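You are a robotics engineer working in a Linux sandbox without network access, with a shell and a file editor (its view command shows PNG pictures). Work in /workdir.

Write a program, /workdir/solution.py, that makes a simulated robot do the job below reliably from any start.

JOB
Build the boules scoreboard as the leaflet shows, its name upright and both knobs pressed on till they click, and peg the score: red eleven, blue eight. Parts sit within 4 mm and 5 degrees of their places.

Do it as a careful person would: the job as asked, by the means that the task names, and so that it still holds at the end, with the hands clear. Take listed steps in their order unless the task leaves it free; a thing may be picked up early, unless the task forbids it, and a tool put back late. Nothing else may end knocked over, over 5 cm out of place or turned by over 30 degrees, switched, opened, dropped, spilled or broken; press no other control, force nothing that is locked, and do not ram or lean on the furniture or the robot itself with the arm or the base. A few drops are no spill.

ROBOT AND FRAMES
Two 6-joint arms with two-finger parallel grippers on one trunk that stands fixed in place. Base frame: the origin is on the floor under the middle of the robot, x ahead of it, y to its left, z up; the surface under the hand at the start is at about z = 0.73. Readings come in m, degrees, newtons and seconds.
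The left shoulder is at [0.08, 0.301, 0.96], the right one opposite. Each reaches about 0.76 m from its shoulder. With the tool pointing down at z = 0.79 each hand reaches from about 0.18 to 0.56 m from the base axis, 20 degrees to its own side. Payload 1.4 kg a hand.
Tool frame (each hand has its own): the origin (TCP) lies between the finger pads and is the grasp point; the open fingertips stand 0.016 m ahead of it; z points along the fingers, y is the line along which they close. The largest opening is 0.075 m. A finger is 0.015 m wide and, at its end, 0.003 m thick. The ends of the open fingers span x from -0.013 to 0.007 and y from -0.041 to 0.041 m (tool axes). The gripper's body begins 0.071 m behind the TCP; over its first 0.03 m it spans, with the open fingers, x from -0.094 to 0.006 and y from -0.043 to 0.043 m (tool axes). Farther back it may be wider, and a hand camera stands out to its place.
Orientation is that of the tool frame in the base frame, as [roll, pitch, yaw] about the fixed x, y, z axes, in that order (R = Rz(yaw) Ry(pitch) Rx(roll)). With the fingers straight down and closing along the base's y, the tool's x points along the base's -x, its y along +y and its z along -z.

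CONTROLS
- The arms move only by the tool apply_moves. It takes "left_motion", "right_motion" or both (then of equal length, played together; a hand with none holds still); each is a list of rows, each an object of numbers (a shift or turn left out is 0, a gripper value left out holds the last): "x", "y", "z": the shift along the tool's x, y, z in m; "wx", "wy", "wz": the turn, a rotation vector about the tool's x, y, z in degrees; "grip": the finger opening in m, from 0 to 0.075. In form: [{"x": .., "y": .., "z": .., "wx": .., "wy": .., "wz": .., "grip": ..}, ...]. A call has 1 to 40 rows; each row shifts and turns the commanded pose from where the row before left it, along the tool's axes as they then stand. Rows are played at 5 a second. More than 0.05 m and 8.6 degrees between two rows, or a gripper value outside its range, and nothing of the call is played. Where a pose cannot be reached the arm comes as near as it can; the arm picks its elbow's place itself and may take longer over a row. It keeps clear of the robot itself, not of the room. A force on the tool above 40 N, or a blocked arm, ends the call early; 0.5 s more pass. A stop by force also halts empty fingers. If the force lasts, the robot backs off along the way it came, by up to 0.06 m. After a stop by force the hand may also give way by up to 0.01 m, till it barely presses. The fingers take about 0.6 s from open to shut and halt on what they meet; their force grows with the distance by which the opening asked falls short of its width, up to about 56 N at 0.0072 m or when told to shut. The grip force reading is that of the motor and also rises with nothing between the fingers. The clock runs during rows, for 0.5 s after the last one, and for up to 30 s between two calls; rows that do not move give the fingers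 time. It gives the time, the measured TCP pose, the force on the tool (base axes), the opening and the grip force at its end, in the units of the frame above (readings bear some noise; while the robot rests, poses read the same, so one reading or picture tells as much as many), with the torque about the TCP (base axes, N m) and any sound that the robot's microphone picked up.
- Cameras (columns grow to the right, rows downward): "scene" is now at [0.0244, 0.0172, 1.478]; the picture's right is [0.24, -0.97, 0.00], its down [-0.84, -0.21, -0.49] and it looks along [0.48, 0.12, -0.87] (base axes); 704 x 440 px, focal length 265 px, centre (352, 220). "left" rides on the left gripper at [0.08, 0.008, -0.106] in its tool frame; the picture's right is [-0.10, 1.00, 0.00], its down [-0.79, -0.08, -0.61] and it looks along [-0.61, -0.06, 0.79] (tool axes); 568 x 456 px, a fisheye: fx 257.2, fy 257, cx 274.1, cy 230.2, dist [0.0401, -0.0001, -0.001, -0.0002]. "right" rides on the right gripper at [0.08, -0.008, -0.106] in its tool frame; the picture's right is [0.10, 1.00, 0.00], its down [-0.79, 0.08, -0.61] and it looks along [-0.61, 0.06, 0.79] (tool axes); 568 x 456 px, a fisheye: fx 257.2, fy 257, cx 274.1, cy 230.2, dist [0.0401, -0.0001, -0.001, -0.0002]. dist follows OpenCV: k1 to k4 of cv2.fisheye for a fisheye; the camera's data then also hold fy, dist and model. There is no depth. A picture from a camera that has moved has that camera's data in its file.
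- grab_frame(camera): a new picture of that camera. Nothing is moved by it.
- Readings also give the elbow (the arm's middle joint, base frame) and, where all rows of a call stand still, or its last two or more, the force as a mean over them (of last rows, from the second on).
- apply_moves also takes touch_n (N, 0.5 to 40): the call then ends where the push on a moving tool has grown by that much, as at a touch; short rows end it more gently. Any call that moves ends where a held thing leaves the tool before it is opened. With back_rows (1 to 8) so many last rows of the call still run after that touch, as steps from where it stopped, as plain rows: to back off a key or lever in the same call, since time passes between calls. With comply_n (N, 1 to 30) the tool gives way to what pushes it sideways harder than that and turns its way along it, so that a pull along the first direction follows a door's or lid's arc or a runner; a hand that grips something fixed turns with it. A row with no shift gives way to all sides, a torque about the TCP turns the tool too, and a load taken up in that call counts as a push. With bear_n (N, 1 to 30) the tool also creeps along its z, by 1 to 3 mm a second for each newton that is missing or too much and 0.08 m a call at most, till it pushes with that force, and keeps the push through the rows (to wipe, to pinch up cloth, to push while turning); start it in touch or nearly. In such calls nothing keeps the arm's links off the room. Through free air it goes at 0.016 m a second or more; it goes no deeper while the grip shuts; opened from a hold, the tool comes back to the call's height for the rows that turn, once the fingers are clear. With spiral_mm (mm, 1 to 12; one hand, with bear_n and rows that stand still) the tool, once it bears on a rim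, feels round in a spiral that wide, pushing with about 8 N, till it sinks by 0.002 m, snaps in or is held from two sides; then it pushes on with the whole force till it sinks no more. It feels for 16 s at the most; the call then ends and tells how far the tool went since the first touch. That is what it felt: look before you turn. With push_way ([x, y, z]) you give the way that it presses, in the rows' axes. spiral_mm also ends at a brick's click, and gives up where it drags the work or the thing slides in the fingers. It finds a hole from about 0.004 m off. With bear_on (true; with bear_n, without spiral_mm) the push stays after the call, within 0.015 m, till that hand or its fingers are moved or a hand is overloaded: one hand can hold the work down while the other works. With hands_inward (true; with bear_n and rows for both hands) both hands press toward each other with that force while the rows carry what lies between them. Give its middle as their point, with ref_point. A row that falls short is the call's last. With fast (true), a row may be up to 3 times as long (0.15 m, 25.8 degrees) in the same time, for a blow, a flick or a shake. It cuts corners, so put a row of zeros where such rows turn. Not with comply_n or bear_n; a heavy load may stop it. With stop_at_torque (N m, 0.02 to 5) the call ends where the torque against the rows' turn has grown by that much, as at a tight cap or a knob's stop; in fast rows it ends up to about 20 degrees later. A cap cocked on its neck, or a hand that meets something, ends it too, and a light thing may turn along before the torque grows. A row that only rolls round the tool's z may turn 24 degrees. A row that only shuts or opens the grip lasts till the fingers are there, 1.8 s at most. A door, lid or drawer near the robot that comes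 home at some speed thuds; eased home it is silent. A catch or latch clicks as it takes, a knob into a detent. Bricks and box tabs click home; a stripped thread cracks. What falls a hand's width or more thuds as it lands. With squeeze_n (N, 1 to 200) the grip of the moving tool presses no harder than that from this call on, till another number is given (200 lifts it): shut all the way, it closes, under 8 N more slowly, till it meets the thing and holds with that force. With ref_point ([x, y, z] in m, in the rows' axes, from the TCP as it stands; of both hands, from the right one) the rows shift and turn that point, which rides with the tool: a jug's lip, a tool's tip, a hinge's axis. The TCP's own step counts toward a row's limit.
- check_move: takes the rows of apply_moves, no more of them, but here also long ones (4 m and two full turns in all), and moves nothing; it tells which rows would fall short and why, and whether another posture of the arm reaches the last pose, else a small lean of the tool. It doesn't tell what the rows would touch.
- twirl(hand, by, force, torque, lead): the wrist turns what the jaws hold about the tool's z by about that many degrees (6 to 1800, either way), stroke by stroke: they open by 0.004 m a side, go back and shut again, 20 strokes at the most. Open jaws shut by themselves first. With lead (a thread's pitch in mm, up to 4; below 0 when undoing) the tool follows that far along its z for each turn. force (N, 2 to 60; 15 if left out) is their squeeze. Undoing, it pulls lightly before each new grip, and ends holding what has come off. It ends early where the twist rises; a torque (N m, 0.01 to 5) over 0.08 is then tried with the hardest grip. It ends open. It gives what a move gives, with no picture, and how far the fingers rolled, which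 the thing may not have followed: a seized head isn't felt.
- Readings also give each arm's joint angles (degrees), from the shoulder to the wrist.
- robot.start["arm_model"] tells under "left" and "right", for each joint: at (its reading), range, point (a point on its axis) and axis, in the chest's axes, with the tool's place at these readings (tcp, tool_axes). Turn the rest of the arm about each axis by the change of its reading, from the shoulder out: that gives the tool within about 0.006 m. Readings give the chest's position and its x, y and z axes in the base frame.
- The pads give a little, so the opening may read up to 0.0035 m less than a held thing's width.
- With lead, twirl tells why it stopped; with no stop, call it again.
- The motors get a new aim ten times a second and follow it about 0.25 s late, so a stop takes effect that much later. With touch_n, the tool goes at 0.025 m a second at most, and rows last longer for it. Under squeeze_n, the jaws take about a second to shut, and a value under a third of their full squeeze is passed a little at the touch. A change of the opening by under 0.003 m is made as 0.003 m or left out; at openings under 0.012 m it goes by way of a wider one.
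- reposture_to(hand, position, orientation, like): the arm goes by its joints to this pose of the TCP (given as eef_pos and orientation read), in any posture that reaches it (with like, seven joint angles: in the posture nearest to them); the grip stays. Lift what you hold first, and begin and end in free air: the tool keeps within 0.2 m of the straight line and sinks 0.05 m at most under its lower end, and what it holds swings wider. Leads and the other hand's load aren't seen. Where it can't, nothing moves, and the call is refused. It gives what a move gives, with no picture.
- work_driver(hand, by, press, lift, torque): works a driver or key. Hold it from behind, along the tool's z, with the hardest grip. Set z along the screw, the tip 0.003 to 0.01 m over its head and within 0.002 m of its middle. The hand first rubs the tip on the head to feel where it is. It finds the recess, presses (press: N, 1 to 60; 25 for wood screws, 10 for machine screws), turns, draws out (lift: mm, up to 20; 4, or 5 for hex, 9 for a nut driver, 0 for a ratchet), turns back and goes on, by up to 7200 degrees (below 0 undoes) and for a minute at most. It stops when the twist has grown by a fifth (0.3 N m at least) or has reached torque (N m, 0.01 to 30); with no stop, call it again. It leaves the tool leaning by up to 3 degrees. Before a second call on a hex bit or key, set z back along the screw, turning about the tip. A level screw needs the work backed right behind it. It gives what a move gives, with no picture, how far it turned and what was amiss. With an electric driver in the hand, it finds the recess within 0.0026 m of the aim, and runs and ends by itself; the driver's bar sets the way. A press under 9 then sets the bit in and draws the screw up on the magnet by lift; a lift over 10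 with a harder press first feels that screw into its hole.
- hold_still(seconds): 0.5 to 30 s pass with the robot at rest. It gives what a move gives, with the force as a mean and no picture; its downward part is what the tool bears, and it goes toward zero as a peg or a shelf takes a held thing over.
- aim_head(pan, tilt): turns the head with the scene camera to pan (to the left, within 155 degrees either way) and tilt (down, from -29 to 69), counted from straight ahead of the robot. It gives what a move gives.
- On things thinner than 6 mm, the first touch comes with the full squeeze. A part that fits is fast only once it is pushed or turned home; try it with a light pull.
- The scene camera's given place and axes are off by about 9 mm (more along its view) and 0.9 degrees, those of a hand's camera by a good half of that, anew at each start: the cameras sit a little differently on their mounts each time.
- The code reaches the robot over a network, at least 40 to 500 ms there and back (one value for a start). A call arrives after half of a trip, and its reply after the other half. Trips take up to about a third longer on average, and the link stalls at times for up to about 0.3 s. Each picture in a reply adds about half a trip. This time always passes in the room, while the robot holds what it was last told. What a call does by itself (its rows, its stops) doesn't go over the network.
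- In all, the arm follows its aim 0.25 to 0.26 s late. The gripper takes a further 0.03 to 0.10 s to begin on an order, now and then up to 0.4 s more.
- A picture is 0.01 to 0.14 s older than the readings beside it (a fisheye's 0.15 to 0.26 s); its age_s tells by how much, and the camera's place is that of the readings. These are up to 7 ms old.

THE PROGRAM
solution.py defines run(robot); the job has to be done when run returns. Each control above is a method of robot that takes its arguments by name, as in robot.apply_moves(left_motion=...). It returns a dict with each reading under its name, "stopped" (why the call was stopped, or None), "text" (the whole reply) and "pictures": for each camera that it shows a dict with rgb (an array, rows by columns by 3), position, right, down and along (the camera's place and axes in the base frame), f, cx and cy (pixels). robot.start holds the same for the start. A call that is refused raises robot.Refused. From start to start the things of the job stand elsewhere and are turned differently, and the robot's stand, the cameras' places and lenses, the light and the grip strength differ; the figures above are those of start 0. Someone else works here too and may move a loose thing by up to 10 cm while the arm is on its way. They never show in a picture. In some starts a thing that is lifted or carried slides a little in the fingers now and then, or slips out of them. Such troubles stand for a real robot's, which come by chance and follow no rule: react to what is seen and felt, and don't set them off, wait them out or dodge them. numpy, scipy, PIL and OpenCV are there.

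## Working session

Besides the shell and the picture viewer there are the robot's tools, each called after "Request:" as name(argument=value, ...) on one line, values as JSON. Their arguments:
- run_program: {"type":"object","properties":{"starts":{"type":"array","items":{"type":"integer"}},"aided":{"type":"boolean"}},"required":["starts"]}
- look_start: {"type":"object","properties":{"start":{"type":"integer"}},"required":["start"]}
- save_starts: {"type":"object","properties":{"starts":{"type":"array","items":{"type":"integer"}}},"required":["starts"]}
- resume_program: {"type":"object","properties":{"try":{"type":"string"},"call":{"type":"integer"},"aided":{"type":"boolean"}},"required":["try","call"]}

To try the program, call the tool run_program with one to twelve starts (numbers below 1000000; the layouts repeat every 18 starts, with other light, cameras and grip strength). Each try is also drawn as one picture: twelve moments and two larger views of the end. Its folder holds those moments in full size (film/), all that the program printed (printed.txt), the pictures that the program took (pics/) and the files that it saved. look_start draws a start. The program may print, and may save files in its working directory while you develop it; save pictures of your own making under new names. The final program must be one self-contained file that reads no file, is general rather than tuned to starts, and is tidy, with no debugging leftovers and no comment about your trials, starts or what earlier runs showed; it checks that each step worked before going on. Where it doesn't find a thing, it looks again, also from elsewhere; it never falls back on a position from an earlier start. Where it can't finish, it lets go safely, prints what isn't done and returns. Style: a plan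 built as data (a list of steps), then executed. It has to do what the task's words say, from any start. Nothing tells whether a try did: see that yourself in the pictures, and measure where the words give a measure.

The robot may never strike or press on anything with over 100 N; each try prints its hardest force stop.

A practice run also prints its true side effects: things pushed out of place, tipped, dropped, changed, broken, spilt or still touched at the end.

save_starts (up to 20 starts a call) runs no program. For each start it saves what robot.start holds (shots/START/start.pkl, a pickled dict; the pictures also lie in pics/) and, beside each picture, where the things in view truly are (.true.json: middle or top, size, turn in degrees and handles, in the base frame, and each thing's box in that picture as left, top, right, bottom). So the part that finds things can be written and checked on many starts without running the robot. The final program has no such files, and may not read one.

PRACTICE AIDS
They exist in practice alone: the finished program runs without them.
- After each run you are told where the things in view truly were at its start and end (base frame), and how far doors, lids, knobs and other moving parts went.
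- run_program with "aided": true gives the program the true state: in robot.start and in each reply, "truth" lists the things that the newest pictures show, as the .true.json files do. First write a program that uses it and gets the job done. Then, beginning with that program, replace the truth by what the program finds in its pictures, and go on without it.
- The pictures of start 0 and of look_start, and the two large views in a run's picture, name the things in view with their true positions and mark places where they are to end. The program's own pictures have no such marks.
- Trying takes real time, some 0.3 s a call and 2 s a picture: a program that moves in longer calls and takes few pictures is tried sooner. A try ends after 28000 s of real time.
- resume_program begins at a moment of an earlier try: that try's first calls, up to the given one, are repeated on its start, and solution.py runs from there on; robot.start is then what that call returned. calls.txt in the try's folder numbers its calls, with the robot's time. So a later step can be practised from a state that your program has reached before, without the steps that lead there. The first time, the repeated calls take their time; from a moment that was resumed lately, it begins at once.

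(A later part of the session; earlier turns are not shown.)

```bash
cd /workdir; cat src/h_job.py
```

```text
# ---------------------------------------------------------------- the job

# Looks over the table: how far each arm is turned outward, and how far the hands lean.
SURVEY = [((35, 5), 28), ((-5, -30), 28), ((-35, 10), 0), ((10, -35), 0), ((70, 35), 25), ((35, -5), 5)]
CLEARLY = 2.0            # the merit of a thing that is seen beyond doubt


def seat_pose(things, name):
    """Where a part belongs, going by the parts that it goes into."""
    seat = SEATS[name]
    poses = [things[base].pose @ inv(SEATS[base].pose) @ seat.pose for base in seat.bases]
    if len(poses) == 1:
        return poses[0]
    left, right = (apply(pose, tip + seat.depth * Z) for pose, tip in zip(poses, seat.tips))
    x, z = unit(right - left), unit(sum(poses)[:3, 2])
    return frame([x, np.cross(z, x), z], (left + right) / 2 - seat.depth * z)


def nearest_twin(kind, pose, other):
    """Of the turns that leave a thing the same, the one that takes its pose nearest to another."""
    return kind.twins[np.argmin(apart(pose @ kind.twins, other)[1])]


def misfit(things, body):
    """How far a part is out of its seat, and how far off its line."""
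    seat, home = SEATS[body.name], seat_pose(things, body.name)
    tip, way = np.mean(seat.tips, 0), np.array(seat.way)
    offset = apply(inv(home) @ body.pose @ inv(nearest_twin(body.kind, home, body.pose)), tip) - tip
    return -offset @ way, norm(np.cross(offset, way))


def engaged(things, body):
    """Whether a part is at least a little way into its seat."""
    if body.name == "foot":
        return False
    out, aside = misfit(things, body)
    return -0.02 < out < SEATS[body.name].depth - 0.001 and aside < 0.008


class Fitting:
    """A held part on the way into its seat, where it is to be let go so far short."""

    def __init__(self, things, arm, twin, short):
        self.things, self.arm, self.twin, self.short = things, arm, twin, short
        self.body, self.seat = arm.load, SEATS[arm.load.name]
        if engaged(things, self.body):
            self.twin = nearest_twin(self.body.kind, self.home, self.body.pose)

    @property
    def home(self):
        return seat_pose(self.things, self.body.name)

    @property
    def way(self):
        return self.home[:3, :3] @ self.seat.way

    @property
    def tip(self):
        """In the tool's frame."""
        return apply(self.body.rel @ inv(self.twin), np.mean(self.seat.tips, 0))

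    @property
    def out(self):
        """How far the part has still to go."""
        return (apply(self.aim(0.0), self.tip) - apply(self.arm.tool.pose, self.tip)) @ self.way

    def aim(self, out):
        """The tool's pose with the part in line with its seat and so far out of it."""
        return move(-out * self.way) @ self.home @ self.twin @ inv(self.body.rel)


class Job(Mover):
    """What the plan's steps do, and how they are checked."""

    def __init__(self, world):
        super().__init__(world)
        self.things, self.table = world.things, None
        self.placed, self.doubted = set(), set()
        self.surveyed = self.inspected = False

    # ------------------------------------------------------------ checks

    def is_surveyed(self):
        return self.surveyed

    def has_site(self):
        return self.table is not None

    def knows_all(self):
        return all(body.known for body in self.things.values())

    def has_room(self):
        return self.has_site() and (any(arm.load for arm in self.world.arms) or not self.obstacles())

    def is_placed(self, name):
        if name != "foot" or not self.has_site():
            return name in self.placed
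        distance, degrees = apart(self.things[name].pose, self.table.site)
        return self.things[name].parent is None and distance < 0.02 and degrees < 8

    def is_inspected(self):
        return self.inspected

    def obstacles(self):
        """Loose parts on the board's site, but for the one whose turn it is."""
        turns = [name for name in SEATS if not self.is_placed(name)]
        return [body for body in self.table.loose() if [body.name] != turns[:1] and self.table.in_the_way(body, self.table.site)]

    # ------------------------------------------------------------ finding things

    def look(self, *cameras, target=None):
        """New pictures; loose things that aren't where they were are sought in them, the target most readily."""
        world, views = self.world, self.world.look(*cameras)
        for body in world.known():
            if body.parent is None and sum(map(world.merit, world.family(body))) < (0 if target and target.rides_on(body) else -1.2):
                world.search(body, views, (*body.centre[:2], 0.16))
        if any(body.seated for body in world.known()):
            self.table.site = self.things["foot"].pose
        return views

    def survey(self):
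        """Looks over the table with the arms out of the way, then from the hands; what no hand saw clearly counts as not found."""
        world, sure = self.world, set()
        loose = [body for name, body in self.things.items() if name not in IN_HOLDER]
        for arm in world.arms:
            self.travel(arm, arm.polar(-arm.chain.side * heading(arm.tool.pose[:3, 3] - arm.chain.base), 0.2, 0.99, 10))
            self.park(arm)
        views = self.look("scene")
        for body in loose:
            world.search(body, views)
        for k, (outwards, lean) in enumerate(SURVEY):
            for arm, outward in sorted(zip(world.arms, outwards), key=lambda pair: -pair[1]):
                self.travel(arm, arm.polar(outward, 0.28, 1.02, lean, 20 * (-1) ** (k + 1)))
            views = self.look(*HANDS)
            sure = {body for body in loose if body.known and world.merit(body) > (-0.5 if body in sure else CLEARLY)}
            for body in set(loose) - sure:
                self.lose(body, tumbled=False)
            sure |= {body for body in loose if body not in sure and world.search(body, views) and world.merit(body) > CLEARLY}
            if k >= 2 and len(sure) == len(loose):
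                break
        for body in set(loose) - sure:
            self.lose(body, tumbled=False)
        self.surveyed = True

    def choose_site(self):
        self.table = Table(self.world, self.random)
        self.table.choose_site()

    def lose(self, body, tumbled=True):
        body.tumbled |= tumbled
        for member in self.world.family(body):
            member.known = False
            self.placed.discard(member.name)

    def watch(self, place, width):
        """Pictures of a stretch of table round a place, from both free hands and from the head."""
        across = place + self.random.normal(size=3)
        for arm in self.world.arms:
            if not arm.load and not self.observe(arm, place + np.outer((-0.5, 0.5), width * Y), across):
                self.park(arm)
            across = arm.camera.pose[:3, 3]
        return self.look(*HANDS, "scene")

    def find(self):
        """Looks for a lost thing where it was last, and then farther and farther from there."""
        body = next(body for body in self.things.values() if not body.known)
        last = np.r_[body.centre[:2], TABLE]
        x, y = grid((0.3, 0.52), np.arange(-0.4, 0.7, 0.2))
        places = [body.centre, last] + sorted(np.c_[x, y, np.full(len(x), TABLE)], key=lambda place: norm(place - last))
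        for k, place in enumerate(places):
            if self.recognise(body, self.watch(place, 0.24 if k else 0.08)):
                if body.parent or norm(body.centre - place) < 0.03:
                    return
                # What was seen off to one side has to bear a close look.
                self.lose(body, tumbled=False)
                if self.recognise(body, self.watch(body.centre, 0.04)):
                    return
        raise Trouble("can't find the " + body.name)

    def recognise(self, body, views):
        """Whether the pictures show a lost thing in the holder, in its seat or lying loose."""
        world, holder = self.world, self.things["holder"]
        if body.name in IN_HOLDER:
            pose = holder.pose @ move(np.array(IN_HOLDER[body.name]) * MM)
            if apart(pose, body.pose)[0] < 0.25 and world.spot(body, views, holder, [pose], spread(1.5, 2)):
                return True
        bases = SEATS[body.name].bases if body.name in SEATS else ()
        if bases and all(map(self.is_placed, bases)) and misfit(self.things, body)[1] < 0.04 and self.spot_seated(body, views):
            return True
        return world.search(body, views)

    def spot_seated(self, body, views):
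        """Whether the pictures show a part in its seat, however deep."""
        seat, home = SEATS[body.name], seat_pose(self.things, body.name)
        poses = [home @ move(-out * np.array(seat.way)) for out in np.arange(0, min(seat.depth, 0.06), 0.006)]
        return self.world.spot(body, views, self.things[seat.bases[0]], poses, spread((0.6, 0.6, 3), 1))

    # ------------------------------------------------------------ taking and leaving

    def take(self, body, leg):
        """Takes a part up, or only grips it if it is in its seat; where it has been moved, nothing is taken."""
        arm, planned, lifts = leg.arm, body.pose @ leg.twin, not body.seated
        opening = leg.grip.width + 2 * body.kind.spare
        self.park(self.other(arm))
        self.fingers(arm, opening)
        self.travel(arm, arm.angles(planned @ leg.grip.pose @ shift(z=-STANDOFF)))
        for back, tolerance in ((0.028, 0.004), (0.018, 0.0015)):
            self.look(arm.hand, target=body)
            self.check_place(body)
            pose = body.pose @ nearest_twin(body.kind, body.pose, planned)
            distance, degrees = apart(pose, planned)
            if distance > 0.02 or degrees > 12:
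                return
            tool = pose @ leg.grip.pose
            self.settle(arm, tool @ shift(z=-back), tolerance, tool[:3, 2])
        self.doubted.discard(body)
        self.approach(arm, tool, 0.0013)
        if apart(tool, arm.tool.pose)[0] > 0.007:
            self.back_off(arm)
            raise Trouble("something stops the fingers before the " + body.name)
        if self.fingers(arm, 0.0, squeeze_n=body.kind.squeeze)["stopped"]:
            self.fingers(arm, 0.0, squeeze_n=min(body.kind.squeeze, 7))
            self.fingers(arm, 0.0, squeeze_n=body.kind.squeeze)
        if not -0.005 < arm.gap - leg.grip.width < 0.003:
            self.fingers(arm, max(opening, arm.gap + 0.008))
            self.lose(body)
            self.back_off(arm)
            raise Trouble("missed the " + body.name)
        # The pads centre the thing and square it up.
        held = leg.grip.pose @ twist(untwist(inv(tool) @ arm.tool.pose) * (1, 0, 1, 0, 1, 0))
        body.settle(arm.tool, inv(held), in_pads(held, 1.5, 2) + spread(0.3, 0.8))
        arm.load, arm.burden, arm.grip = body, body.kind.weight, held
        if lifts:
            self.approach(arm, shift(z=LIFT) @ arm.tool.pose, 0.007)
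        self.look_at_load(arm, arm.hand)

    def check_place(self, body):
        """A part that doesn't show where it is thought to be is sought from elsewhere before the fingers go there."""
        if self.world.merit(body) < 0 and body not in self.doubted:
            self.doubted.add(body)
            holder = self.things["holder"]
            gone = body.parent is holder and sum(map(self.world.merit, self.world.family(holder))) < 0
            self.lose(holder if gone else body, tumbled=False)
            raise Trouble("the " + body.name + " isn't where it was")

    def look_at_load(self, arm, *cameras, moved=True):
        """New pictures of a held part, which may have slid in the fingers if it has been moved."""
        self.check_load(arm)
        if moved:
            arm.load.loosen(in_pads(inv(arm.load.rel), 1.5, 1.5))
        self.look(*cameras, target=self.things["foot"])
        self.check_load(arm)

    def check_load(self, arm):
        body = arm.load
        if arm.gap < min(grip.width for grip in body.kind.grips) / 3:
            arm.load, arm.burden = None, 0.0
            self.world.lay(body, body.pose, LOOSE)
            self.lose(body)
            raise Trouble("the " + body.name + " slipped out")

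    def release(self, arm):
        """Opens the fingers and draws them back."""
        body, arm.load = arm.load, None
        self.fingers(arm, arm.gap + 2 * body.kind.spare)
        self.back_off(arm)

    def put(self, arm, pose):
        """Lays the held thing down on the table in a pose."""
        body = arm.load
        self.park(self.other(arm))
        self.travel(arm, arm.angles(shift(z=LIFT) @ pose @ arm.hold))
        self.look_at_load(arm, arm.hand)
        self.settle(arm, shift(z=0.018) @ pose @ arm.hold, 0.003, Z)
        self.approach(arm, shift(z=-0.001) @ pose @ arm.hold, 0.0025)
        self.relax(arm)
        body.tumbled &= bool(body.failures)
        if body.name == "slate":
            body.settle(self.things["holder"], inv(self.things["holder"].pose) @ pose, spread(1.5, 1))
        else:
            self.world.lay(body, self.world.at_rest(body), LAID)
        self.release(arm)
        self.look(arm.hand, target=body)

    def set_down(self, arm):
        """Leaves a held part in its seat if it is part way in, the slate in its holder, and others on a free spot."""
        body, holder = arm.load, self.things["holder"]
        if engaged(self.things, body):
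            return self.leave(Fitting(self.things, arm, None, 0.0))
        try:
            if body.name == "slate":
                slot = Stop(body.kind, holder.pose @ move(np.array(IN_HOLDER["slate"]) * MM))
                leg = Transfer(self.world.arms, body, set(self.world.known()) - {holder}).anywhere([slot])
            else:
                leg = self.next_leg(body, aside=True)[1]
        except NoGrip:
            # It is lowered to the table as it hangs from the hand.
            spheres, tool, body.tumbled = self.space(arm).spheres, hand_axes(lean=15), True
            tool = shift(z=0.002 - (apply(tool, spheres[:, :3])[:, 2] - spheres[:, 3]).min()) @ tool
            leg = Transfer(self.world.arms, body, self.world.known()).anywhere(self.table.spots(body, rest=tool @ inv(arm.hold)))
        self.put(arm, leg.stop.poses[leg.choice])

    # ------------------------------------------------------------ putting together

    def insert(self, fitting):
        across, clicks = fitting.arm.camera.pose[:3, 3], self.world.clicks
        for _ in range(3):
            if not engaged(self.things, fitting.body):
                across = self.line_up(fitting, across)
            if self.enter(fitting) or not self.withdraw(fitting):
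                break
        else:
            fitting.body.tumbled = True
            raise Trouble("the " + fitting.body.name + " won't go in")
        try:
            if fitting.seat.clicks and fitting.out < 0.006:
                self.press(fitting)
        finally:
            if self.world.clicks > clicks and fitting.seat.clicks:
                self.placed.add(fitting.body.name)
            self.leave(fitting)
        if not self.verify(fitting.body):
            raise Trouble("the " + fitting.body.name + " isn't home")

    def line_up(self, fitting, across):
        """Holds a part just before its seat, watched by the other hand across a line of sight; where that one looked from."""
        arm, seat, watcher, home = fitting.arm, fitting.seat, self.other(fitting.arm), fitting.home
        if apart(arm.tool.pose, fitting.aim(seat.depth + 0.01))[0] > 0.02:
            self.park(watcher)
            self.travel(arm, arm.angles(fitting.aim(seat.depth + 0.02)))
            across = arm.camera.pose[:3, 3]
        swept = [(shape, move(fitting.way * deeper) @ T) for shape, T in arm.solids() for deeper in (0.02, fitting.out)]
        self.observe(watcher, apply(home, np.array(seat.tips)) - seat.depth * fitting.way, across, swept)
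        for first, above, tolerance in ((True, 0.01, 0.003), (False, 0.007, 0.0013)):
            self.look_at_load(arm, *HANDS, moved=first)
            if apart(home, fitting.home)[0] > 0.02:
                raise Trouble("the board has moved")
            self.settle(arm, fitting.aim(seat.depth + above), tolerance, fitting.way, fitting.tip)
        self.glide(arm, fitting.aim(seat.depth - 0.002), 0.05)
        return watcher.camera.pose[:3, 3]

    def enter(self, fitting):
        """Feels a part into its seat; whether it went in far enough to be let go."""
        arm, seat, stalls, stirs, least = fitting.arm, fitting.seat, 0, 0, fitting.out
        while stalls < 4 and stirs < 15:
            out = fitting.out
            inside = seat.depth - out
            if misfit(self.things, fitting.body)[1] > 0.009:
                return False
            if out < fitting.short + (0.003 if stalls > 1 or fitting.short else 0.002 if stalls else 0.0015):
                if not fitting.short and not seat.clicks:
                    self.bed(fitting)
                return True
            if inside > 0.003 and not stalls:
                self.glide(arm, fitting.aim(max(out - min(2 * inside, 0.02), fitting.short - 0.003)), 0.1)
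            else:
                radius, stirs = 0.001 if inside > 0.003 else 0.002 + 0.001 * stalls, stirs + 1
                self.stir(arm, fitting.aim(out), fitting.tip, fitting.way, seat.touch * (1 + stalls / 2), radius, seat.sway)
            stalls, least = 0 if fitting.out < least - 0.001 else stalls + 1, min(least, fitting.out)
            if stirs % 4 == 3:
                self.look_at_load(arm, *HANDS)
                stirs, least = stirs + 1, fitting.out
        return engaged(self.things, fitting.body) and fitting.out < max(*seat.slides, min(seat.depth / 2, 0.015))

    def bed(self, fitting):
        """Bears on a part till it goes no deeper."""
        for _ in range(4):
            out = fitting.out
            self.stir(fitting.arm, fitting.aim(out), fitting.tip, fitting.way, 1.7 * fitting.seat.touch, 0.0005, fitting.seat.sway)
            if fitting.out > out - 0.001:
                break

    def withdraw(self, fitting):
        """Works a part back out of its seat; whether it came free."""
        arm, seat, stalls = fitting.arm, fitting.seat, 0
        while stalls < 4 and fitting.out < seat.depth + 0.005:
            out = fitting.out
            back = move(-0.012 * fitting.way) @ (fitting.aim(out) if engaged(self.things, fitting.body) else arm.tool.pose)
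            self.glide(arm, back, 0.1)
            if fitting.out < out + 0.004:
                self.stir(arm, fitting.aim(fitting.out), fitting.tip, fitting.way, -seat.touch, 0.001, seat.sway)
            stalls += fitting.out < out + 0.004
        return stalls < 4

    def press(self, fitting):
        """Presses ever harder till it clicks, as long as something holds against it."""
        arm, q, clicks = fitting.arm, fitting.arm.angles(fitting.aim(0.0)), self.world.clicks
        rest = arm.orders([q], rubs=False)[0]
        for force in np.arange(6, min(arm.strength(q) + 3, 36), 2.5):
            if self.world.clicks == clicks and fitting.out > -0.005 - 0.0004 * force:
                self.play(arm, np.linspace(arm.order, rest + arm.strain(q, force * fitting.way, fitting.tip), 4)[1:])

    def leave(self, fitting):
        """Lets go of a part in its seat."""
        body, base = fitting.body, self.things[fitting.seat.bases[0]]
        if not fitting.short:
            self.relax(fitting.arm, 0.5 * fitting.seat.touch * fitting.way)
        out = fitting.out if fitting.out > fitting.short + 0.004 else 0.0
        depth = 0.4 if body.name in self.placed else 3.0
        body.settle(base, inv(base.pose) @ move(-out * fitting.way) @ fitting.home, spread((0.5, 0.5, depth), 0.8))
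        self.release(fitting.arm)

    def verify(self, body):
        """Looks whether a part is home, from other sides if need be; a knob is home once it has clicked."""
        base, seen = self.things[SEATS[body.name].bases[0]], 0
        for arm in (None, *self.world.arms):
            if arm:
                self.observe(arm, np.array([body.centre]), self.other(arm).camera.pose[:3, 3], thing=body)
            views = self.look(*HANDS)
            if SEATS[body.name].clicks:
                return body.name in self.placed
            if self.world.merit(body) > 0 or self.spot_seated(body, views):
                seen += 1
                if misfit(self.things, body)[0] < 0.003:
                    body.settle(base, inv(base.pose) @ seat_pose(self.things, body.name), spread(0.4, 0.6))
                    self.placed.add(body.name)
                    return True
        self.placed.discard(body.name)
        if not seen:
            self.lose(body)
        return False

    # ------------------------------------------------------------ whole steps

    def next_leg(self, body, aside):
        """The goal of a part's way and its next leg; a part that is only put aside goes where it will be handy."""
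        name, site = body.name, self.table.site
        goal = seat_stop(name, site @ SEATS[name].pose if aside or name == "foot" else seat_pose(self.things, name))
        if body.parent is None:
            self.world.lay(body, self.world.at_rest(body), LAID)
        transfer = Transfer(self.world.arms, body, self.world.known())
        if not aside:
            return goal, transfer.plan(goal, lambda: [] if body.seated or engaged(self.things, body) else self.table.spots(body))
        goal.things = self.table.standing(name, site)
        try:
            return goal, transfer.plan(goal, lambda: self.table.spots(body), direct=False)
        except NoGrip:
            return goal, transfer.anywhere(self.table.spots(body))

    def bring(self, name, aside=False):
        """Takes a part to its place, or only out of the way; one that is still in the hand is taken anew if it can be."""
        body, self.inspected = self.things[name], False
        for arm in self.world.arms:
            if arm.load and not arm.load.name == name == "slate":
                self.set_down(arm)
        if body.seated and not body.failures and self.verify(body):
            return
        for _ in range(10):
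            if not body.known:
                raise Trouble("lost the " + name)
            goal, leg = self.next_leg(body, aside)
            try:
                if leg.arm.load is not body:
                    self.take(body, leg)
                elif leg.stop is goal and name != "foot":
                    return self.insert(Fitting(self.things, leg.arm, goal.twins[leg.choice], goal.slides[leg.choice]))
                else:
                    self.put(leg.arm, leg.stop.poses[leg.choice])
                    if aside or leg.stop is goal:
                        return
            except Trouble:
                body.failures.append((leg.arm, leg.grip.pose))
                raise
        raise Trouble("too many regrasps")

    def place(self, name):
        """Brings a part to its place; where no grip does, the things that lie nearest to it are moved, or it is looked at anew."""
        try:
            self.bring(name)
        except NoGrip:
            body = self.things[name]
            for arm in self.world.arms:
                if arm.load:
                    self.set_down(arm)
            near = [other for other in self.table.loose() if other is not body and self.world.crowded(body, body.pose, 0.05, [other])]
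            if near:
                self.bring(near[self.random.integers(len(near))].name, aside=True)
            elif body.tumbled and body.parent is None:
                self.lose(body)
            raise

    def clear_site(self):
        for body in self.random.permutation(self.obstacles()):
            self.bring(body.name, aside=True)

    def inspect(self):
        """Looks at the whole board from its front."""
        points = apply(self.things["foot"].pose, [(-0.08, -0.03, 0.02), (0.08, 0.0, 0.2)])
        for arm in self.world.arms:
            self.park(arm)
        for arm in self.world.arms:
            self.observe(arm, points, apply(self.things["foot"].pose, X))
        self.look(*HANDS, "scene")
        unseen = [self.things[name] for name in SEATS if name != "foot" and self.world.merit(self.things[name]) <= 0]
        self.inspected = all([self.verify(body) for body in unseen])

    def stand_down(self):
        """Lets go of whatever is held, and draws the hands back."""
        for arm, _ in itertools.product(self.world.arms, range(3)):
            try:
                if arm.load:
                    self.check_load(arm)
                    self.set_down(arm)
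                self.park(arm)
            except Trouble as trouble:
                print("while letting go:", trouble)
```

```bash
cd /workdir; cat src/d_world.py src/e_arms.py | head -c 29500
```

```text
# ---------------------------------------------------------------- the filter

def spread(mm, degrees, axes=np.eye(4)):
    """A pose's covariance from its spreads along and about some axes."""
    R = np.kron(np.eye(2), axes[:3, :3])
    sigma = np.r_[np.broadcast_to(mm, 3) * MM, np.radians(np.broadcast_to(degrees, 3))]
    return R * sigma ** 2 @ R.T


def adjoint(T):
    A = np.kron(np.eye(2), T[:3, :3])
    A[:3, 3:] = np.cross(T[:3, 3], T[:3, :3].T).T
    return A


class Filter:
    """A Kalman filter on the errors of all its members."""

    def __init__(self):
        self.members, self.P = [], np.zeros((0, 0))

    def enrol(self, member, covariance):
        n = len(self.P)
        self.members.append(member)
        self.P = np.pad(self.P, (0, len(covariance)))
        self.P[n:, n:] = covariance
        return slice(n, len(self.P))

    def fade(self, index, keep, noise):
        self.P[index] *= keep
        self.P[:, index] *= keep
        self.P[index, index] += noise

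    def update(self, G, H, b):
        """Takes in the information H and b about G times the errors."""
        PG = self.P @ G.T
        gain = PG @ np.linalg.inv(np.eye(len(H)) + H @ G @ PG)
        self.P -= gain @ H @ PG.T
        self.P = (self.P + self.P.T) / 2
        for member in self.members:
            member.correct(gain[member.index] @ b)


class Frame:
    """A pose that rides on its parent, known only so well."""

    def __init__(self, kalman, parent=None, rel=np.eye(4), covariance=np.zeros((6, 6))):
        self.kalman, self.parent, self.rel = kalman, parent, rel
        self.index = kalman.enrol(self, covariance)

    @property
    def pose(self):
        return self.parent.pose @ self.rel if self.parent else self.rel

    def jacobian(self):
        J = self.parent.jacobian() if self.parent else np.zeros((6, len(self.kalman.P)))
        J[:, self.index] = adjoint(self.pose)
        return J

    def correct(self, error):
        self.rel = self.rel @ twist(error)

    def settle(self, parent, rel, covariance):
        self.parent, self.rel = parent, rel
        self.kalman.fade(self.index, 0.0, covariance)

    def loosen(self, covariance):
        self.kalman.fade(self.index, 1.0, covariance)


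class Joints:
    """Where an arm truly is, given its readings: a shifted base, and joints with offsets, sag, play and drift."""
    OFFSET, SAG, SLUMP = [0.8, 0.7, 0.8, 2.8, 1.6, 2.1], [0, 2, 2, 4, 4, 2], [0, 0, 0, 0.12, 0.15, 0.1]
    PLAY, DRIFT = [0.12, 0.03, 0.03, 0.06, 0.08, 0.1], [0.06, 0.06, 0.06, 0.1, 0.12, 0.1]

    def __init__(self, kalman, chain, q):
        self.kalman, self.chain = kalman, chain
        sigma = np.r_[[0.005] * 3, self.OFFSET, self.SAG, self.SLUMP, self.PLAY, self.DRIFT]
        # The readings are nearly right about the fingertips' place, so the base's shift undoes most of the offsets there.
        tie = np.eye(len(sigma))
        tie[:3, 4:8] = -chain.jacobian(q)[:3, 1:5]
        self.index = kalman.enrol(self, tie * sigma ** 2 @ tie.T)
        self.values, self.way, self.q = np.zeros(len(sigma)), np.zeros(6), q
        self.read(q)

    def _terms(self, q):
        J = self.chain.jacobian(q)
        weight = self.chain.pose(q)[:3, :3] @ (-0.035, 0, -0.1)
        lever = -np.degrees(J[2] + np.cross(J[3:].T, weight)[:, 2])
        return np.hstack([np.diag(v) for v in (np.ones(6), lever, np.tanh(lever / 0.01), -self.way, np.ones(6))])

    def read(self, q):
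        keep = math.exp(-norm(q - self.q) / 40)
        self.values[-6:] *= keep
        self.kalman.fade(slice(self.index.stop - 6, self.index.stop), keep, (1 - keep ** 2) * np.diag(self.DRIFT) ** 2)
        self.way = np.clip(self.way + (q - self.q) / 0.15, -1, 1)
        self.q, self.terms = q, self._terms(q)
        self.correct(0.0)

    def correct(self, error):
        self.values = self.values + error
        self.true = self.q + self.terms @ self.values[3:]
        self.pose = move(self.values[:3]) @ self.chain.pose(self.true)

    def jacobian(self):
        J = np.zeros((6, len(self.kalman.P)))
        J[:, self.index] = np.hstack([np.eye(6, 3), adjoint(move(self.pose[:3, 3])) @ self.chain.jacobian(self.true) @ self.terms])
        return J

    def reading_for(self, true):
        return true - self._terms(true) @ self.values[3:]


class Body(Frame):
    """A thing with a shape; known tells whether its pose can be trusted."""

    def __init__(self, kalman, name, kind):
        super().__init__(kalman, rel=shift(0.35, 0.0, TABLE))
        self.name, self.kind, self.shape = name, kind, kind.shape
        self.known, self.fits = False, []
        self.tumbled = False     # whether it may lie in any way, and not only on the table
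        self.failures = []       # the arms and grips that it didn't work with

    @property
    def centre(self):
        return apply(self.pose, self.shape.middle)

    @property
    def size(self):
        return norm(np.ptp(self.shape.blocks[0], axis=0))

    @property
    def seated(self):
        return isinstance(self.parent, Body) and self.parent.name != "holder"

    def rides_on(self, other):
        return self is other or (isinstance(self.parent, Body) and self.parent.rides_on(other))


FAIR, GOOD = 0.33, 0.4      # the qualities from which a match is heeded, and speaks for a thing


@dataclass
class Fit:
    """How a body's edges matched a picture: its shift from the guess, and the information about that."""
    shift: np.ndarray
    H: np.ndarray
    b: np.ndarray
    quality: float
    length: float
    surprise: float

    @property
    def merit(self):
        """Above 0 where the picture speaks for the body being there."""
        return (self.quality - GOOD) * math.sqrt(min(self.length, 400))


class View:
    """A picture, taken by a camera of the filter, in which bodies are matched."""

    def __init__(self, world, camera, data):
        self.world, self.camera, self.picture = world, camera, Picture(data)
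        x, y = grid(np.arange(0.25, 0.65, 0.01), np.arange(-0.4, 0.7, 0.01))
        table = np.c_[x, y, np.full(len(x), TABLE)]
        table = table[self.sees(table)]
        if len(table) > 150:
            self.picture.balance(self.pixels(table))
            world.whites[camera] = self.picture.white
        self.picture.white = world.whites.get(camera, self.picture.white)

    def pixels(self, points):
        return self.picture.project(apply(inv(self.camera.pose), points))

    def sees(self, points, but=()):
        seen = self.picture.shows(self.pixels(points))
        seen[seen] = ~self.world.hides(self.camera.pose[:3, 3], points[seen], but)
        return seen

    def _outline(self, body, M):
        """The rows of a body's outline that show when its pose in the camera is M."""
        eye = inv(M)[:3, 3]
        rows = body.shape.outline(eye)
        rows = rows[~body.shape.hides(eye, rows[:, :3], -0.0006)]
        if not body.shape.solids:
            return rows[self.picture.shows(self.picture.project(apply(M, rows[:, :3])))]
        return rows[self.sees(apply(self.camera.pose @ M, rows[:, :3]), [body])]

    def _edges(self, rows, M):
        """Pixels, normals, pixel lengths and the pixels' Jacobians by the body's pose."""
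        points = rows[:, :3]
        pixels = self.picture.project(apply(M, points))
        slope = np.stack([self.picture.project(apply(M, points + 1e-5 * axis)) - pixels for axis in np.eye(3)], -1) / 1e-5
        along, out = (slope @ rows[:, 5:8, None])[..., 0], (slope @ rows[:, 8:11, None])[..., 0]
        normals = unit(along)[:, ::-1] * (-1, 1)
        normals *= np.where((normals * out).sum(1) < 0, -1, 1)[:, None]
        return pixels, normals, norm(along, axis=1) * rows[:, 4], np.concatenate([slope, np.cross(points[:, None], slope)], -1)

    def _seek(self, rows, M, S):
        """The shift, within the covariance S, at which an outline best fits the blurred picture."""
        rows = rows[::1 + len(rows) // 110]
        pixels, normals, lengths, J = self._edges(rows, M)
        values, vectors = np.linalg.eigh(S)
        root = vectors * np.sqrt(np.maximum(values, 0))
        _, sways, ways = np.linalg.svd((J @ root).reshape(-1, 6) / math.sqrt(len(rows)), full_matrices=False)
        root, weights = root @ ways.T, np.minimum(lengths, 6)
        if sways[0] < 1.0:
            return np.zeros(6)
        blurs = [b for b in (6.0, 3.0, 1.5) if b < min(sways[0], norm(pixels.std(0)) / (8 if STEEL in rows[:, 3] else 2))] + [1.0]
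        random = np.random.default_rng(0)
        z = random.normal(size=(int(np.clip(40 * np.maximum(sways / blurs[0], 1).prod(), 400, 6000)), 6)) * 1.4 * np.minimum(sways, 1)
        for blur in np.repeat(blurs, 2):
            moved = pixels + (z @ (J @ root).reshape(-1, 6).T).reshape(len(z), -1, 2)
            score = self.picture.evidence(moved, normals, rows[:, 3].astype(int), blur) @ weights / weights.sum()
            best = z[np.argsort(0.005 * (z * z).sum(1) - score)[:30]]
            z = np.vstack([best, np.repeat(best, 15, 0) + random.normal(size=(450, 6)) * np.minimum(0.6 * blur / sways, 0.4)])
        return root @ z[0]

    def match(self, body, pose, S):
        """Fits a body, guessed at a pose with the covariance S against the camera."""
        guess = inv(self.camera.pose) @ pose
        rows = self._outline(body, guess)
        return self._refine(body, guess, S, self._seek(rows, guess, S)) if len(rows) >= 10 else None

    def _refine(self, body, guess, S, x):
        """Draws an outline, from a shift, onto the nearest edges; a seventh unknown lets it swell or shrink a little."""
        S, x = block_diag(S, 1.0), np.r_[x, 0.0]
        for reach, widths in ((4, (1.6, 1.2, 0.9)), (2.5, (0.9, 0.7, 0.6)), (2, (0.6, 0.5))):
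            M = guess @ twist(x[:6])
            rows = self._outline(body, M)
            if len(rows) < 10:
                return None
            pixels, normals, lengths, J = self._edges(rows, M)
            A = (normals[:, None] @ J)[:, 0]
            scale = norm(A[:, :3], axis=1) * MM
            offsets, strengths = self.picture.peaks(pixels, normals, rows[:, 3].astype(int), reach)
            offsets, lengths = offsets + (A @ x[:6])[:, None], np.minimum(lengths, 4)
            A = np.c_[A, np.hypot(0.25, 0.2 * scale) * (rows[:, 3] > 0)]
            for width in widths:
                near = strengths * np.exp(-0.5 * ((offsets - (A @ x)[:, None]) / np.hypot(width, 0.25 * scale)[:, None]) ** 2)
                found = near.sum(1)
                weights = lengths / 4 * found / (found + 0.3)
                weights *= min(1.0, 20 / max(weights.sum(), 1e-6)) / ((0.6 * width) ** 2 + (0.2 * scale) ** 2)
                H, b = A.T @ (A * weights[:, None]), A.T @ (weights * (near * offsets).sum(1) / (found + 1e-9))
                pull = np.linalg.solve(np.eye(7) + H @ S, b)
                x = S @ pull
        lengths = lengths * (rows[:, 3] > 0)
        quality = near.max(1) @ lengths / (lengths.sum() + 5) / body.kind.contrast
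        tie = H[:6, 6] / (H[6, 6] + 1)
        return Fit(x[:6], H[:6, :6] - np.outer(tie, H[6, :6]), b[:6] - tie * b[6], float(quality), float(lengths.sum()), float(pull @ x))

    def coupling(self, body):
        """How the filter's errors shift a body against the camera."""
        return adjoint(inv(body.pose)) @ (body.jacobian() - self.camera.jacobian())

    def doubt(self, body):
        G = self.coupling(body)
        return G @ self.world.kalman.P @ G.T

    def fit(self, body, extra=0.0):
        return self.match(body, body.pose, self.doubt(body) + extra)


# ---------------------------------------------------------------- the arms

def read_pose(reply, hand):
    T = move(reply[hand + "_eef_pos"])
    T[:3, :3] = Rotation.from_euler("xyz", reply[hand + "_orientation"], degrees=True).as_matrix()
    return T


def hand_spheres(*gaps):
    """Spheres round the fingers at some openings, the palm and the camera, in the tool's frame."""
    rows = []
    for gap, (z, far, thick), side in itertools.product(gaps, FINGER_PROFILE, (-1, 1)):
        rows += [(x, side * (gap / MM + thick) / 2, z, thick / 2) for x in np.linspace(far + thick / 2, 8 - thick / 2, 3)]
    rows += [(x, y, -85, 25) for x in (-73, -43, -13) for y in (-23, 0, 23)]
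    rows += [(-44, 0, z, 38) for z in (-125, -155, -185)]
    rows += [(x, 0, -122, 19) for x in (5, 30, 55)] + [(86, y, -117, 21) for y in (-7, 7)]
    return np.array(rows) * MM


def hand_berth():
    """The spheres that the robot keeps off its own body; it gives the back of the palm a wider berth."""
    spheres = hand_spheres(OPEN)
    spheres[:, 3] += 0.012 * (spheres[:, 0] < -0.07)
    return spheres[(spheres[:, 3] > 0.018) | (np.arange(len(spheres)) % 3 == 0)]


class Arm:
    """An arm with its hand and camera. Each joint is a spring with friction, so its command has to lead it."""
    STIFFNESS = np.array([1.4, 1.4, 1.4, 0.175, 0.175, 0.175])      # N m a degree
    FRICTION = np.array([0.2, 0.3, 0.32, 0.33, 0.3, 0.28])          # degrees
    MOST_LEAD = np.array([7.3, 12.2, 12.2])

    def __init__(self, kalman, start, hand):
        self.hand, self.chain = hand, Chain(start, hand)
        self.order = self.chain.angles(read_pose(start, hand))
        self.trim, self.burden, self.grip = np.zeros(6), 0.0, None
        self.joints = Joints(kalman, self.chain, self.order)
        self.jitter = Frame(kalman, self.joints)
        self.tool = Frame(kalman, self.jitter, covariance=spread(0.8, 0.25))
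        mount = CAMERA_MOUNTS[hand]
        self.camera = Frame(kalman, self.tool, mount, spread((5, 2.5, 5), 0.35, inv(mount)))
        self.jaws = Body(kalman, "jaws", Kind(jaw_shape(hand), "dark", [], SAME))
        self.jaws.parent, self.jaws.rel, self.load = self.tool, np.eye(4), None
        self.read(start)

    def read(self, reply):
        self.joints.read(self.chain.angles(read_pose(reply, self.hand)))
        self.jitter.settle(self.joints, np.eye(4), spread(0.12, 0.04))
        self.gap = reply[self.hand + "_finger_gap"]

    @property
    def q(self):
        return self.joints.true

    @property
    def hold(self):
        """The tool's pose on its load; a foot that has drooped in the fingers comes level again as it is set down."""
        return self.grip if self.load.kind is KINDS["foot"] else inv(self.load.rel)

    def angles(self, T):
        """True joint angles for true poses of the tool."""
        return self.chain.angles(move(-self.joints.values[:3]) @ T @ inv(self.tool.rel))

    def pose(self, q):
        return move(self.joints.values[:3]) @ self.chain.pose(q) @ self.tool.rel

    def polar(self, outward, radius, z, lean, roll=0.0):
        """Joint angles for a place round the arm's base, turned outward from straight ahead."""
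        return self.angles(shift(*self.chain.base[:2]) @ turn(Z, -self.chain.side * outward) @ shift(radius, 0, z)
                           @ hand_axes(0, lean, roll))

    def spheres(self, q, hand, as_read=False):
        """Centres and radii along the arm, from the shoulder to the given spheres of the hand."""
        shoulder, elbow, end, wrist, tool = self.chain.links(q + (self.joints.q - self.q) * as_read)
        parts = [(shoulder, [(0, 0, z, 0.052) for z in np.linspace(0, self.chain.upper, 6)]),
                 (elbow, [(x, 0, 0, 0.05) for x in np.linspace(0.05, self.chain.fore, 5)]),
                 (end, [(self.chain.neck, 0, z, 0.038) for z in (0.025, 0.065)]), (tool, hand)]
        centres = np.concatenate([apply(T, np.array(rows)[:, :3]) for T, rows in parts], -2)
        return centres + self.joints.values[:3] * (not as_read), np.concatenate([np.array(rows)[:, 3] for _, rows in parts])

    def solids(self):
        """What of the arm can hide things from a camera."""
        shoulder, elbow, end, _, _ = move(self.joints.values[:3]) @ np.array(self.chain.links(self.q))
        return ([(LIMB, shoulder @ turn(Y, -90)), (LIMB, elbow), (WRIST, end), (PALM, self.tool.pose)]
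                + [(shape, self.tool.pose @ shift(y=side * self.gap / 2)) for side, shape in FINGERS.items()])

    def strain(self, q, force, point):
        """The leads at which the joints press with a force at a point of the tool."""
        lever = self.chain.pose(q)[:3, :3] @ point
        return np.degrees(self.chain.jacobian(q)).T @ np.r_[force, np.cross(lever, force)] / self.STIFFNESS

    def strength(self, q):
        """The newtons with which the tool can press down before the elbow or the wrist counts as blocked."""
        _, elbow, end, wrist, tool = self.chain.links(q)
        levers = [np.abs(np.cross(tool[..., :3, 3] - T[..., :3, 3], T[..., :3, axis])[..., 2]) + 1e-3
                  for T, axis in ((elbow, 1), (end, 1), (wrist, 2))]
        return (self.MOST_LEAD * self.STIFFNESS[2:5] / np.stack(levers, -1)).min(-1)

    def bias(self, q):
        """The leads that hold the arm and its load still."""
        return self.trim + (self.strain(q, self.burden * Z, self.load.rel[:3] @ np.r_[self.load.shape.middle, 1]) if self.load else 0)

    def friction(self, q):
        """The shoulder's grows with the weight that it holds out."""
        return self.FRICTION * (1 + np.eye(6)[1] * ramp(q[1], -20, 100) * 2.2)

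    def orders(self, path, rubs=True):
        """The commands that make the joints follow a path of true angles."""
        orders, last = [], self.joints.q
        way = np.clip((self.order - last - self.bias(self.q)) / self.friction(last), -1, 1) * rubs
        for true in path:
            q = self.joints.reading_for(true)
            moves = np.abs(q - last) > 0.025
            way, last = np.where(moves, np.sign(q - last) * rubs, way), np.where(moves, q, last)
            orders.append(last + way * self.friction(q) + self.bias(true))
        return np.array(orders)

    def rows(self, orders):
        """Rows for commands, with the command that each one leads to; long steps are split."""
        rows, last = [], self.order
        for order in np.clip(orders, self.chain.low + 0.3, self.chain.high - 0.3):
            distance, degrees = apart(self.chain.pose(last), self.chain.pose(order))
            for q in np.linspace(last, order, 2 + int(max(distance / 0.046, degrees / 8)))[1:]:
                step, last = untwist(inv(self.chain.pose(last)) @ self.chain.pose(q)), q
                rows.append((dict(zip(("x", "y", "z", "wx", "wy", "wz"), np.r_[step[:3], np.degrees(step[3:])].tolist())), q))
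        return rows


# ---------------------------------------------------------------- the table as it is known

LOOSE = spread((12, 12, 0.2), (0.1, 0.1, 12))
NUDGED = spread((4, 4, 0.1), (0.05, 0.05, 4))
LAID = spread((2, 2, 0.2), (0.1, 0.1, 2))


def on_table(pose, covariance):
    """A covariance in the table's axes, in those of a pose."""
    R = np.kron(np.eye(2), pose[:3, :3].T)
    return R @ covariance @ R.T


def in_pads(grip, mm, degrees):
    """The covariance of a held thing that slides and swivels between the pads by about so much."""
    return adjoint(grip) @ spread((mm, 0.15 * mm, mm), (0.15 * degrees, degrees, 0.15 * degrees)) @ adjoint(grip).T


class World:
    """The robot's link, its cameras and all things on the table."""

    def __init__(self, robot):
        self.robot, self.kalman, self.whites, self.clicks = robot, Filter(), {}, 0
        self.arms = [Arm(self.kalman, robot.start, hand) for hand in HANDS]
        self.cameras = {arm.hand: arm.camera for arm in self.arms}
        self.cameras["scene"] = Frame(self.kalman, None, Picture(robot.start["pictures"]["scene"]).given, spread((6, 6, 9), 0.7))
        self.things = {name: Body(self.kalman, name, KINDS[kind]) for name, kind in PARTS.items()}
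        for name, place in IN_HOLDER.items():
            self.things[name].settle(self.things["holder"], move(np.array(place) * MM), spread((1, 0.6, 0.4), (1, 0.5, 0.5)))
        for hand in HANDS:
            self.track(View(self, self.cameras[hand], robot.start["pictures"][hand]))

    def known(self):
        return [body for body in self.things.values() if body.known]

    def family(self, body):
        return [body] + [other for other in self.things.values() if other is not body and other.rides_on(body)]

    def call(self, control, **arguments):
        try:
            reply = getattr(self.robot, control)(**arguments)
        except self.robot.Refused as refusal:
            raise Trouble(str(refusal)) from refusal
        for arm in self.arms:
            arm.read(reply)
        self.clicks += any(word in str(reply.get("heard")) for word in ("snap", "click"))
        return reply

    def hides(self, eye, points, but=()):
        solids = [(body.shape, body.pose, 0.0005) for body in self.known() if body not in but]
        solids += [(shape, T, 0.0015) for shape, T in [(TRUNK, np.eye(4))] + self.arms[0].solids() + self.arms[1].solids()]
        hidden = np.zeros(len(points), bool)
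        for shape, T, grow in solids:
            T = inv(T)
            hidden |= shape.hides(apply(T, eye), apply(T, points), grow)
        return hidden

    def look(self, *cameras):
        """New pictures, with all known things matched in them."""
        self.call("hold_still", seconds=0.5)
        pictures = [self.robot.grab_frame(camera=camera)["pictures"][camera] for camera in cameras]
        views = [View(self, self.cameras[camera], data) for camera, data in zip(cameras, pictures)]
        for body in self.things.values():
            body.fits = []
        for view in views:
            self.track(view)
        for arm in self.arms:
            if arm.load:
                self._follow_load(arm.load, sorted(views, key=lambda view: view.camera is not arm.camera))
        return views

    def track(self, view):
        for arm in self.arms:
            if view.camera is arm.camera and arm.gap > OPEN - 0.001 and not arm.load:
                self._learn(view, arm.jaws, view.fit(arm.jaws))
        # The clearest things come first, since each one tells better where the camera is.
        fits = [(view.fit(body), body) for body in self.known() if all(body is not arm.load for arm in self.arms)]
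        for _, body in sorted([pair for pair in fits if pair[0]], key=lambda pair: -pair[0].merit):
            self._follow(view, body)

    def _learn(self, view, body, fit):
        if fit and fit.length >= 20:
            body.fits.append(fit)
            if fit.quality > FAIR and fit.surprise < 30:
                trust = 0.05 if body.kind is KINDS["leaflet"] else float(ramp(fit.quality, 0.25, 0.6))
                self.kalman.update(view.coupling(body), trust * fit.H, trust * fit.b)

    def _follow(self, view, body):
        """Matches a thing that may have been nudged."""
        fit = view.fit(body)
        if fit and fit.length > 50 and (fit.quality < 0.55 or fit.surprise > 20):
            leeway = spread(1.5, 2) if body.parent else on_table(body.pose, NUDGED)
            other = view.fit(body, leeway)
            if other and other.quality > max(fit.quality + 0.1 * (fit.surprise <= 20) - 0.02, 0.5) and other.surprise < 16:
                body.loosen(leeway)
                fit = other
        self._learn(view, body, fit)

    def _follow_load(self, body, views):
        """Matches a held thing, which is only taken to have slid where the pictures together clearly speak for that."""
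        doubts = {view: view.doubt(body) for view in views}

        def story(order, leeway):
            pose, surprise = body.pose, 0.0
            for view in order:
                fit = view.match(body, pose, leeway + doubts[view])
                if fit and fit.length >= 20 and fit.quality > FAIR:
                    pose, surprise = pose @ twist(fit.shift), surprise + fit.surprise
                    leeway = np.linalg.solve(np.eye(6) + leeway @ fit.H, leeway)
            fits = filter(None, (view.match(body, pose, 0.2 * doubts[view]) for view in views))
            return sum(fit.merit for fit in fits) - 0.1 * surprise, pose, leeway

        fits = filter(None, (view.fit(body) for view in views))
        if any(fit.length > 40 and (fit.quality < 0.6 or fit.surprise > 12) for fit in fits):
            slides = [story(order, in_pads(inv(body.rel), 4 * scale, 7 * scale))
                      for scale in (1, 2.5) for order in itertools.permutations(views)]
            merit, pose, leeway = max(slides, key=lambda slide: slide[0])
            if merit > story(views, np.zeros((6, 6)))[0] + 1.6:
                body.rel = inv(body.parent.pose) @ pose
                body.loosen(leeway)
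        for view in views:
            self._learn(view, body, view.fit(body))

    def lay(self, body, pose, covariance):
        """Takes a thing to lie loose in a pose, with a covariance in the table's axes."""
        body.settle(None, pose, on_table(pose, covariance))

    def bases(self, body):
        """What a thing may lie on, besides the table."""
        return [self.things[name] for name in ("foot", "holder") if body.tumbled and body.size < 0.08]

    def level(self, body, points):
        """The height of what bears a thing at some places."""
        levels = np.full(np.shape(points)[:-1], TABLE)
        for base in self.bases(body):
            high = base.shape.blocks[0][1]
            levels[(np.abs(apply(inv(base.pose), points)[..., :2]) < high[:2]).all(-1)] = TABLE + high[2]
        return levels

    def at_rest(self, body):
        """The nearest pose in which a thing lies still; a round thing is spun about its axis to suit."""
        pose = move(body.centre) if body.kind is KINDS["jack"] else body.pose
        if body.kind.twins is ROUND and abs(pose[2, 2]) < 0.9:
            pose = pose @ turn(Z, heading(pose[2, :2]) + 90)
        rest = max(body.kind.rests, key=lambda rest: rest[2, :3] @ pose[2, :3])
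        R = (pose @ inv(rest))[:3, :3]
        return shift(*body.centre[:2], self.level(body, body.centre)) @ turn(Z, heading(R[:2, 0] + (R[1, 1], -R[0, 1]))) @ rest

    def merit(self, body):
        """Above 0 where the newest pictures showed it where it is thought to be, and 0 if they couldn't show it."""
        return sum(fit.merit for fit in body.fits if fit.length > 25)

    def _seeds(self, view, body, rest, level, near):
        """Poses on a level where the picture has the thing's stuff in the thing's size."""
        pitch = 0.003
        outline = apply(rest, corners(*body.shape.blocks[0]))
        half = np.abs(outline[:, :2]).max(0)
        height = np.interp(0.7 if half.max() > 0.02 else 0.45, (0, 1), (outline[:, 2].min(), outline[:, 2].max()))
        x, y = np.meshgrid(np.arange(0.0, 0.9, pitch), np.arange(-0.55, 0.85, pitch))
        points = np.dstack([x, y, np.full(x.shape, level + height)])
        pixels = view.pixels(points)
        stuff, plain, dark = (sample(view.picture.likeness(cue), pixels) for cue in (body.kind.cue, "plain", "dark"))
        if body.kind.cue in SHADES:
            disc = cv2.getStructuringElement(cv2.MORPH_ELLIPSE, (2 * int(half.min() / pitch) + 11,) * 2)
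            stuff = np.minimum(cv2.morphologyEx(stuff, cv2.MORPH_TOPHAT, disc), 1) * np.maximum(plain, 0.5)
        elif body.kind.cue == "brown":
            stuff *= ramp(dark, 0.5, 1.5)
        u, v = np.meshgrid(*[span(norm(half) + 0.012, pitch)] * 2)
        yaws = np.arange(0, 180, 15) if half.max() > 0.02 else np.zeros(1)
        scores = []
        for yaw in np.radians(yaws):
            out = np.maximum(np.abs(u * math.cos(yaw) + v * math.sin(yaw)) - half[0], np.abs(v * math.cos(yaw) - u * math.sin(yaw)) - half[1])
            inside, rim = out < -0.001, (out > 0.003) & (out < 0.012)
            scores.append(cv2.filter2D(stuff, -1, inside / inside.sum() - rim / rim.sum()) * cv2.filter2D(plain + 0.5, -1, rim / rim.sum()))
        best = np.max(scores, 0) * view.picture.shows(pixels) * (np.hypot(x - near[0], y - near[1]) < near[2])
        size = 2 * int(max(half.min(), 0.012) / pitch) + 1
        rows, columns = np.nonzero((best == cv2.dilate(best, np.ones((size, size)))) & (best > 0.15))
        spots = points[rows, columns]
        reach = np.min([norm(spots[:, :2] - arm.chain.base[:2], axis=1) for arm in self.arms], 0)
        borne = (self.level(body, spots) == level) | (level == TABLE)
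        free = borne & view.sees(spots, self.family(body)) & (reach < 0.7 + 0.2 * (not body.kind.grips)) & ((spots[:, 0] > 0.17) | (np.abs(spots[:, 1]) > 0.45))
        ways = (0, 180) if len(yaws) > 1 else (0,) if abs(rest[2, 2]) > 0.9 else range(0, 360, 30)
        return [shift(spots[k, 0], spots[k, 1], level) @ turn(Z, yaws[np.argmax(scores, 0)[rows[k], columns[k]]] + way) @ rest
                for k in np.argsort(-best[rows, columns] * free)[:min(free.sum(), 8 if len(ways) == 1 else 4)] for way in ways]

    def best_guess(self, body, views, guesses, loose=False):
        """The pose that the pictures speak for most, or None; each guess has a view, a pose and a covariance."""
        family, found = self.family(body), []
        before = body.parent, body.rel, [member.known for member in family]
        body.parent = None
        for member in family:
            member.known = True
        for view, pose, covariance in guesses:
            body.rel = pose
            fit = view.match(body, pose, covariance)
            if fit and fit.quality > FAIR:
                body.rel = pose @ twist(fit.shift)
                if not (loose and self.crowded(body, body.rel, -0.004)):
                    fits = [other.match(member, member.pose, spread(1.5, 1)) for other in views for member 
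```

```bash
cd /workdir; cat src/d_world.py src/e_arms.py | tail -c +29501
```

```text
in family]
                    found.append((sum(fit.merit for fit in fits if fit), body.rel))
        body.parent, body.rel = before[:2]
        for member, known in zip(family, before[2]):
            member.known = known
        merit, pose = max(found, key=lambda pair: pair[0], default=(0, None))
        return pose if merit > 0.05 * (body.size / MM) ** 0.65 else None

    def adopt(self, body, views):
        """Follows a thing that was found anew."""
        for member in self.family(body):
            member.known, member.fits = True, []
        for member, view in itertools.product(self.family(body), views):
            self._follow(view, member)

    def search(self, body, views, near=(0.4, 0.1, 1.0)):
        """Looks for a thing lying loose near a place (x, y, radius); whether it was found."""
        wide = spread((7, 7, 0.2), (0.1, 0.1, 12)) if body.size < 0.06 else LOOSE
        rests = body.kind.rests if body.tumbled else body.kind.rests[:1]
        levels = [TABLE] + [TABLE + base.shape.blocks[0][1][2] for base in self.bases(body)]
        guesses = [(view, pose, on_table(pose, wide)) for view, rest, level in itertools.product(views, rests, levels)
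                   for pose in self._seeds(view, body, rest, level, near)]
        pose = self.best_guess(body, views, guesses, loose=True)
        if pose is not None:
            self.lay(body, pose, LOOSE if body.size > 0.2 else spread((8, 8, 0.2), (0.5, 0.5, 10)))
            self.adopt(body, views)
        return pose is not None

    def spot(self, body, views, parent, poses, covariance):
        """Looks for a thing in some poses on another; whether it was found."""
        pose = self.best_guess(body, views, [(view, pose, covariance) for view in views for pose in poses])
        if pose is not None:
            body.settle(parent, inv(parent.pose) @ pose, covariance)
            self.adopt(body, views)
        return pose is not None

    def crowded(self, body, poses, margin, others=None):
        """Whether a thing in these poses comes nearer than a margin to others."""
        spheres = body.shape.spheres()
        others = [other for other in self.known() if not other.rides_on(body)] if others is None else others
        blocks = [(other.pose, *block) for other in others for block in other.shape.blocks]
        return distances(apply(poses, spheres[:, :3]), spheres[:, 3], blocks) < margin


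def distances(centres, radii, blocks):
    """For each set of spheres, the least gap to any of the blocks (pose, low, high), up to 5 cm."""
    points, sizes = centres.reshape(-1, 3), np.broadcast_to(radii, centres.shape[:-1]).ravel()
    gaps = np.full(len(points), 0.05)
    for T, low, high in blocks:
        middle, half = apply(T, (low + high) / 2), (high - low) / 2
        extent = np.abs(T[:3, :3]) @ half + 0.05
        k = np.nonzero(points[:, 2] - sizes < middle[2] + extent[2])[0]
        k = k[(np.abs(points[k, :2] - middle[:2]) - sizes[k, None] < extent[:2]).all(1)]
        if len(k):
            out = np.abs((points[k] - middle) @ T[:3, :3]) - half
            gaps[k] = np.minimum(gaps[k], norm(np.maximum(out, 0), axis=1) + np.minimum(out.max(1), 0) - sizes[k])
    return gaps.reshape(centres.shape[:-1]).min(-1)
```

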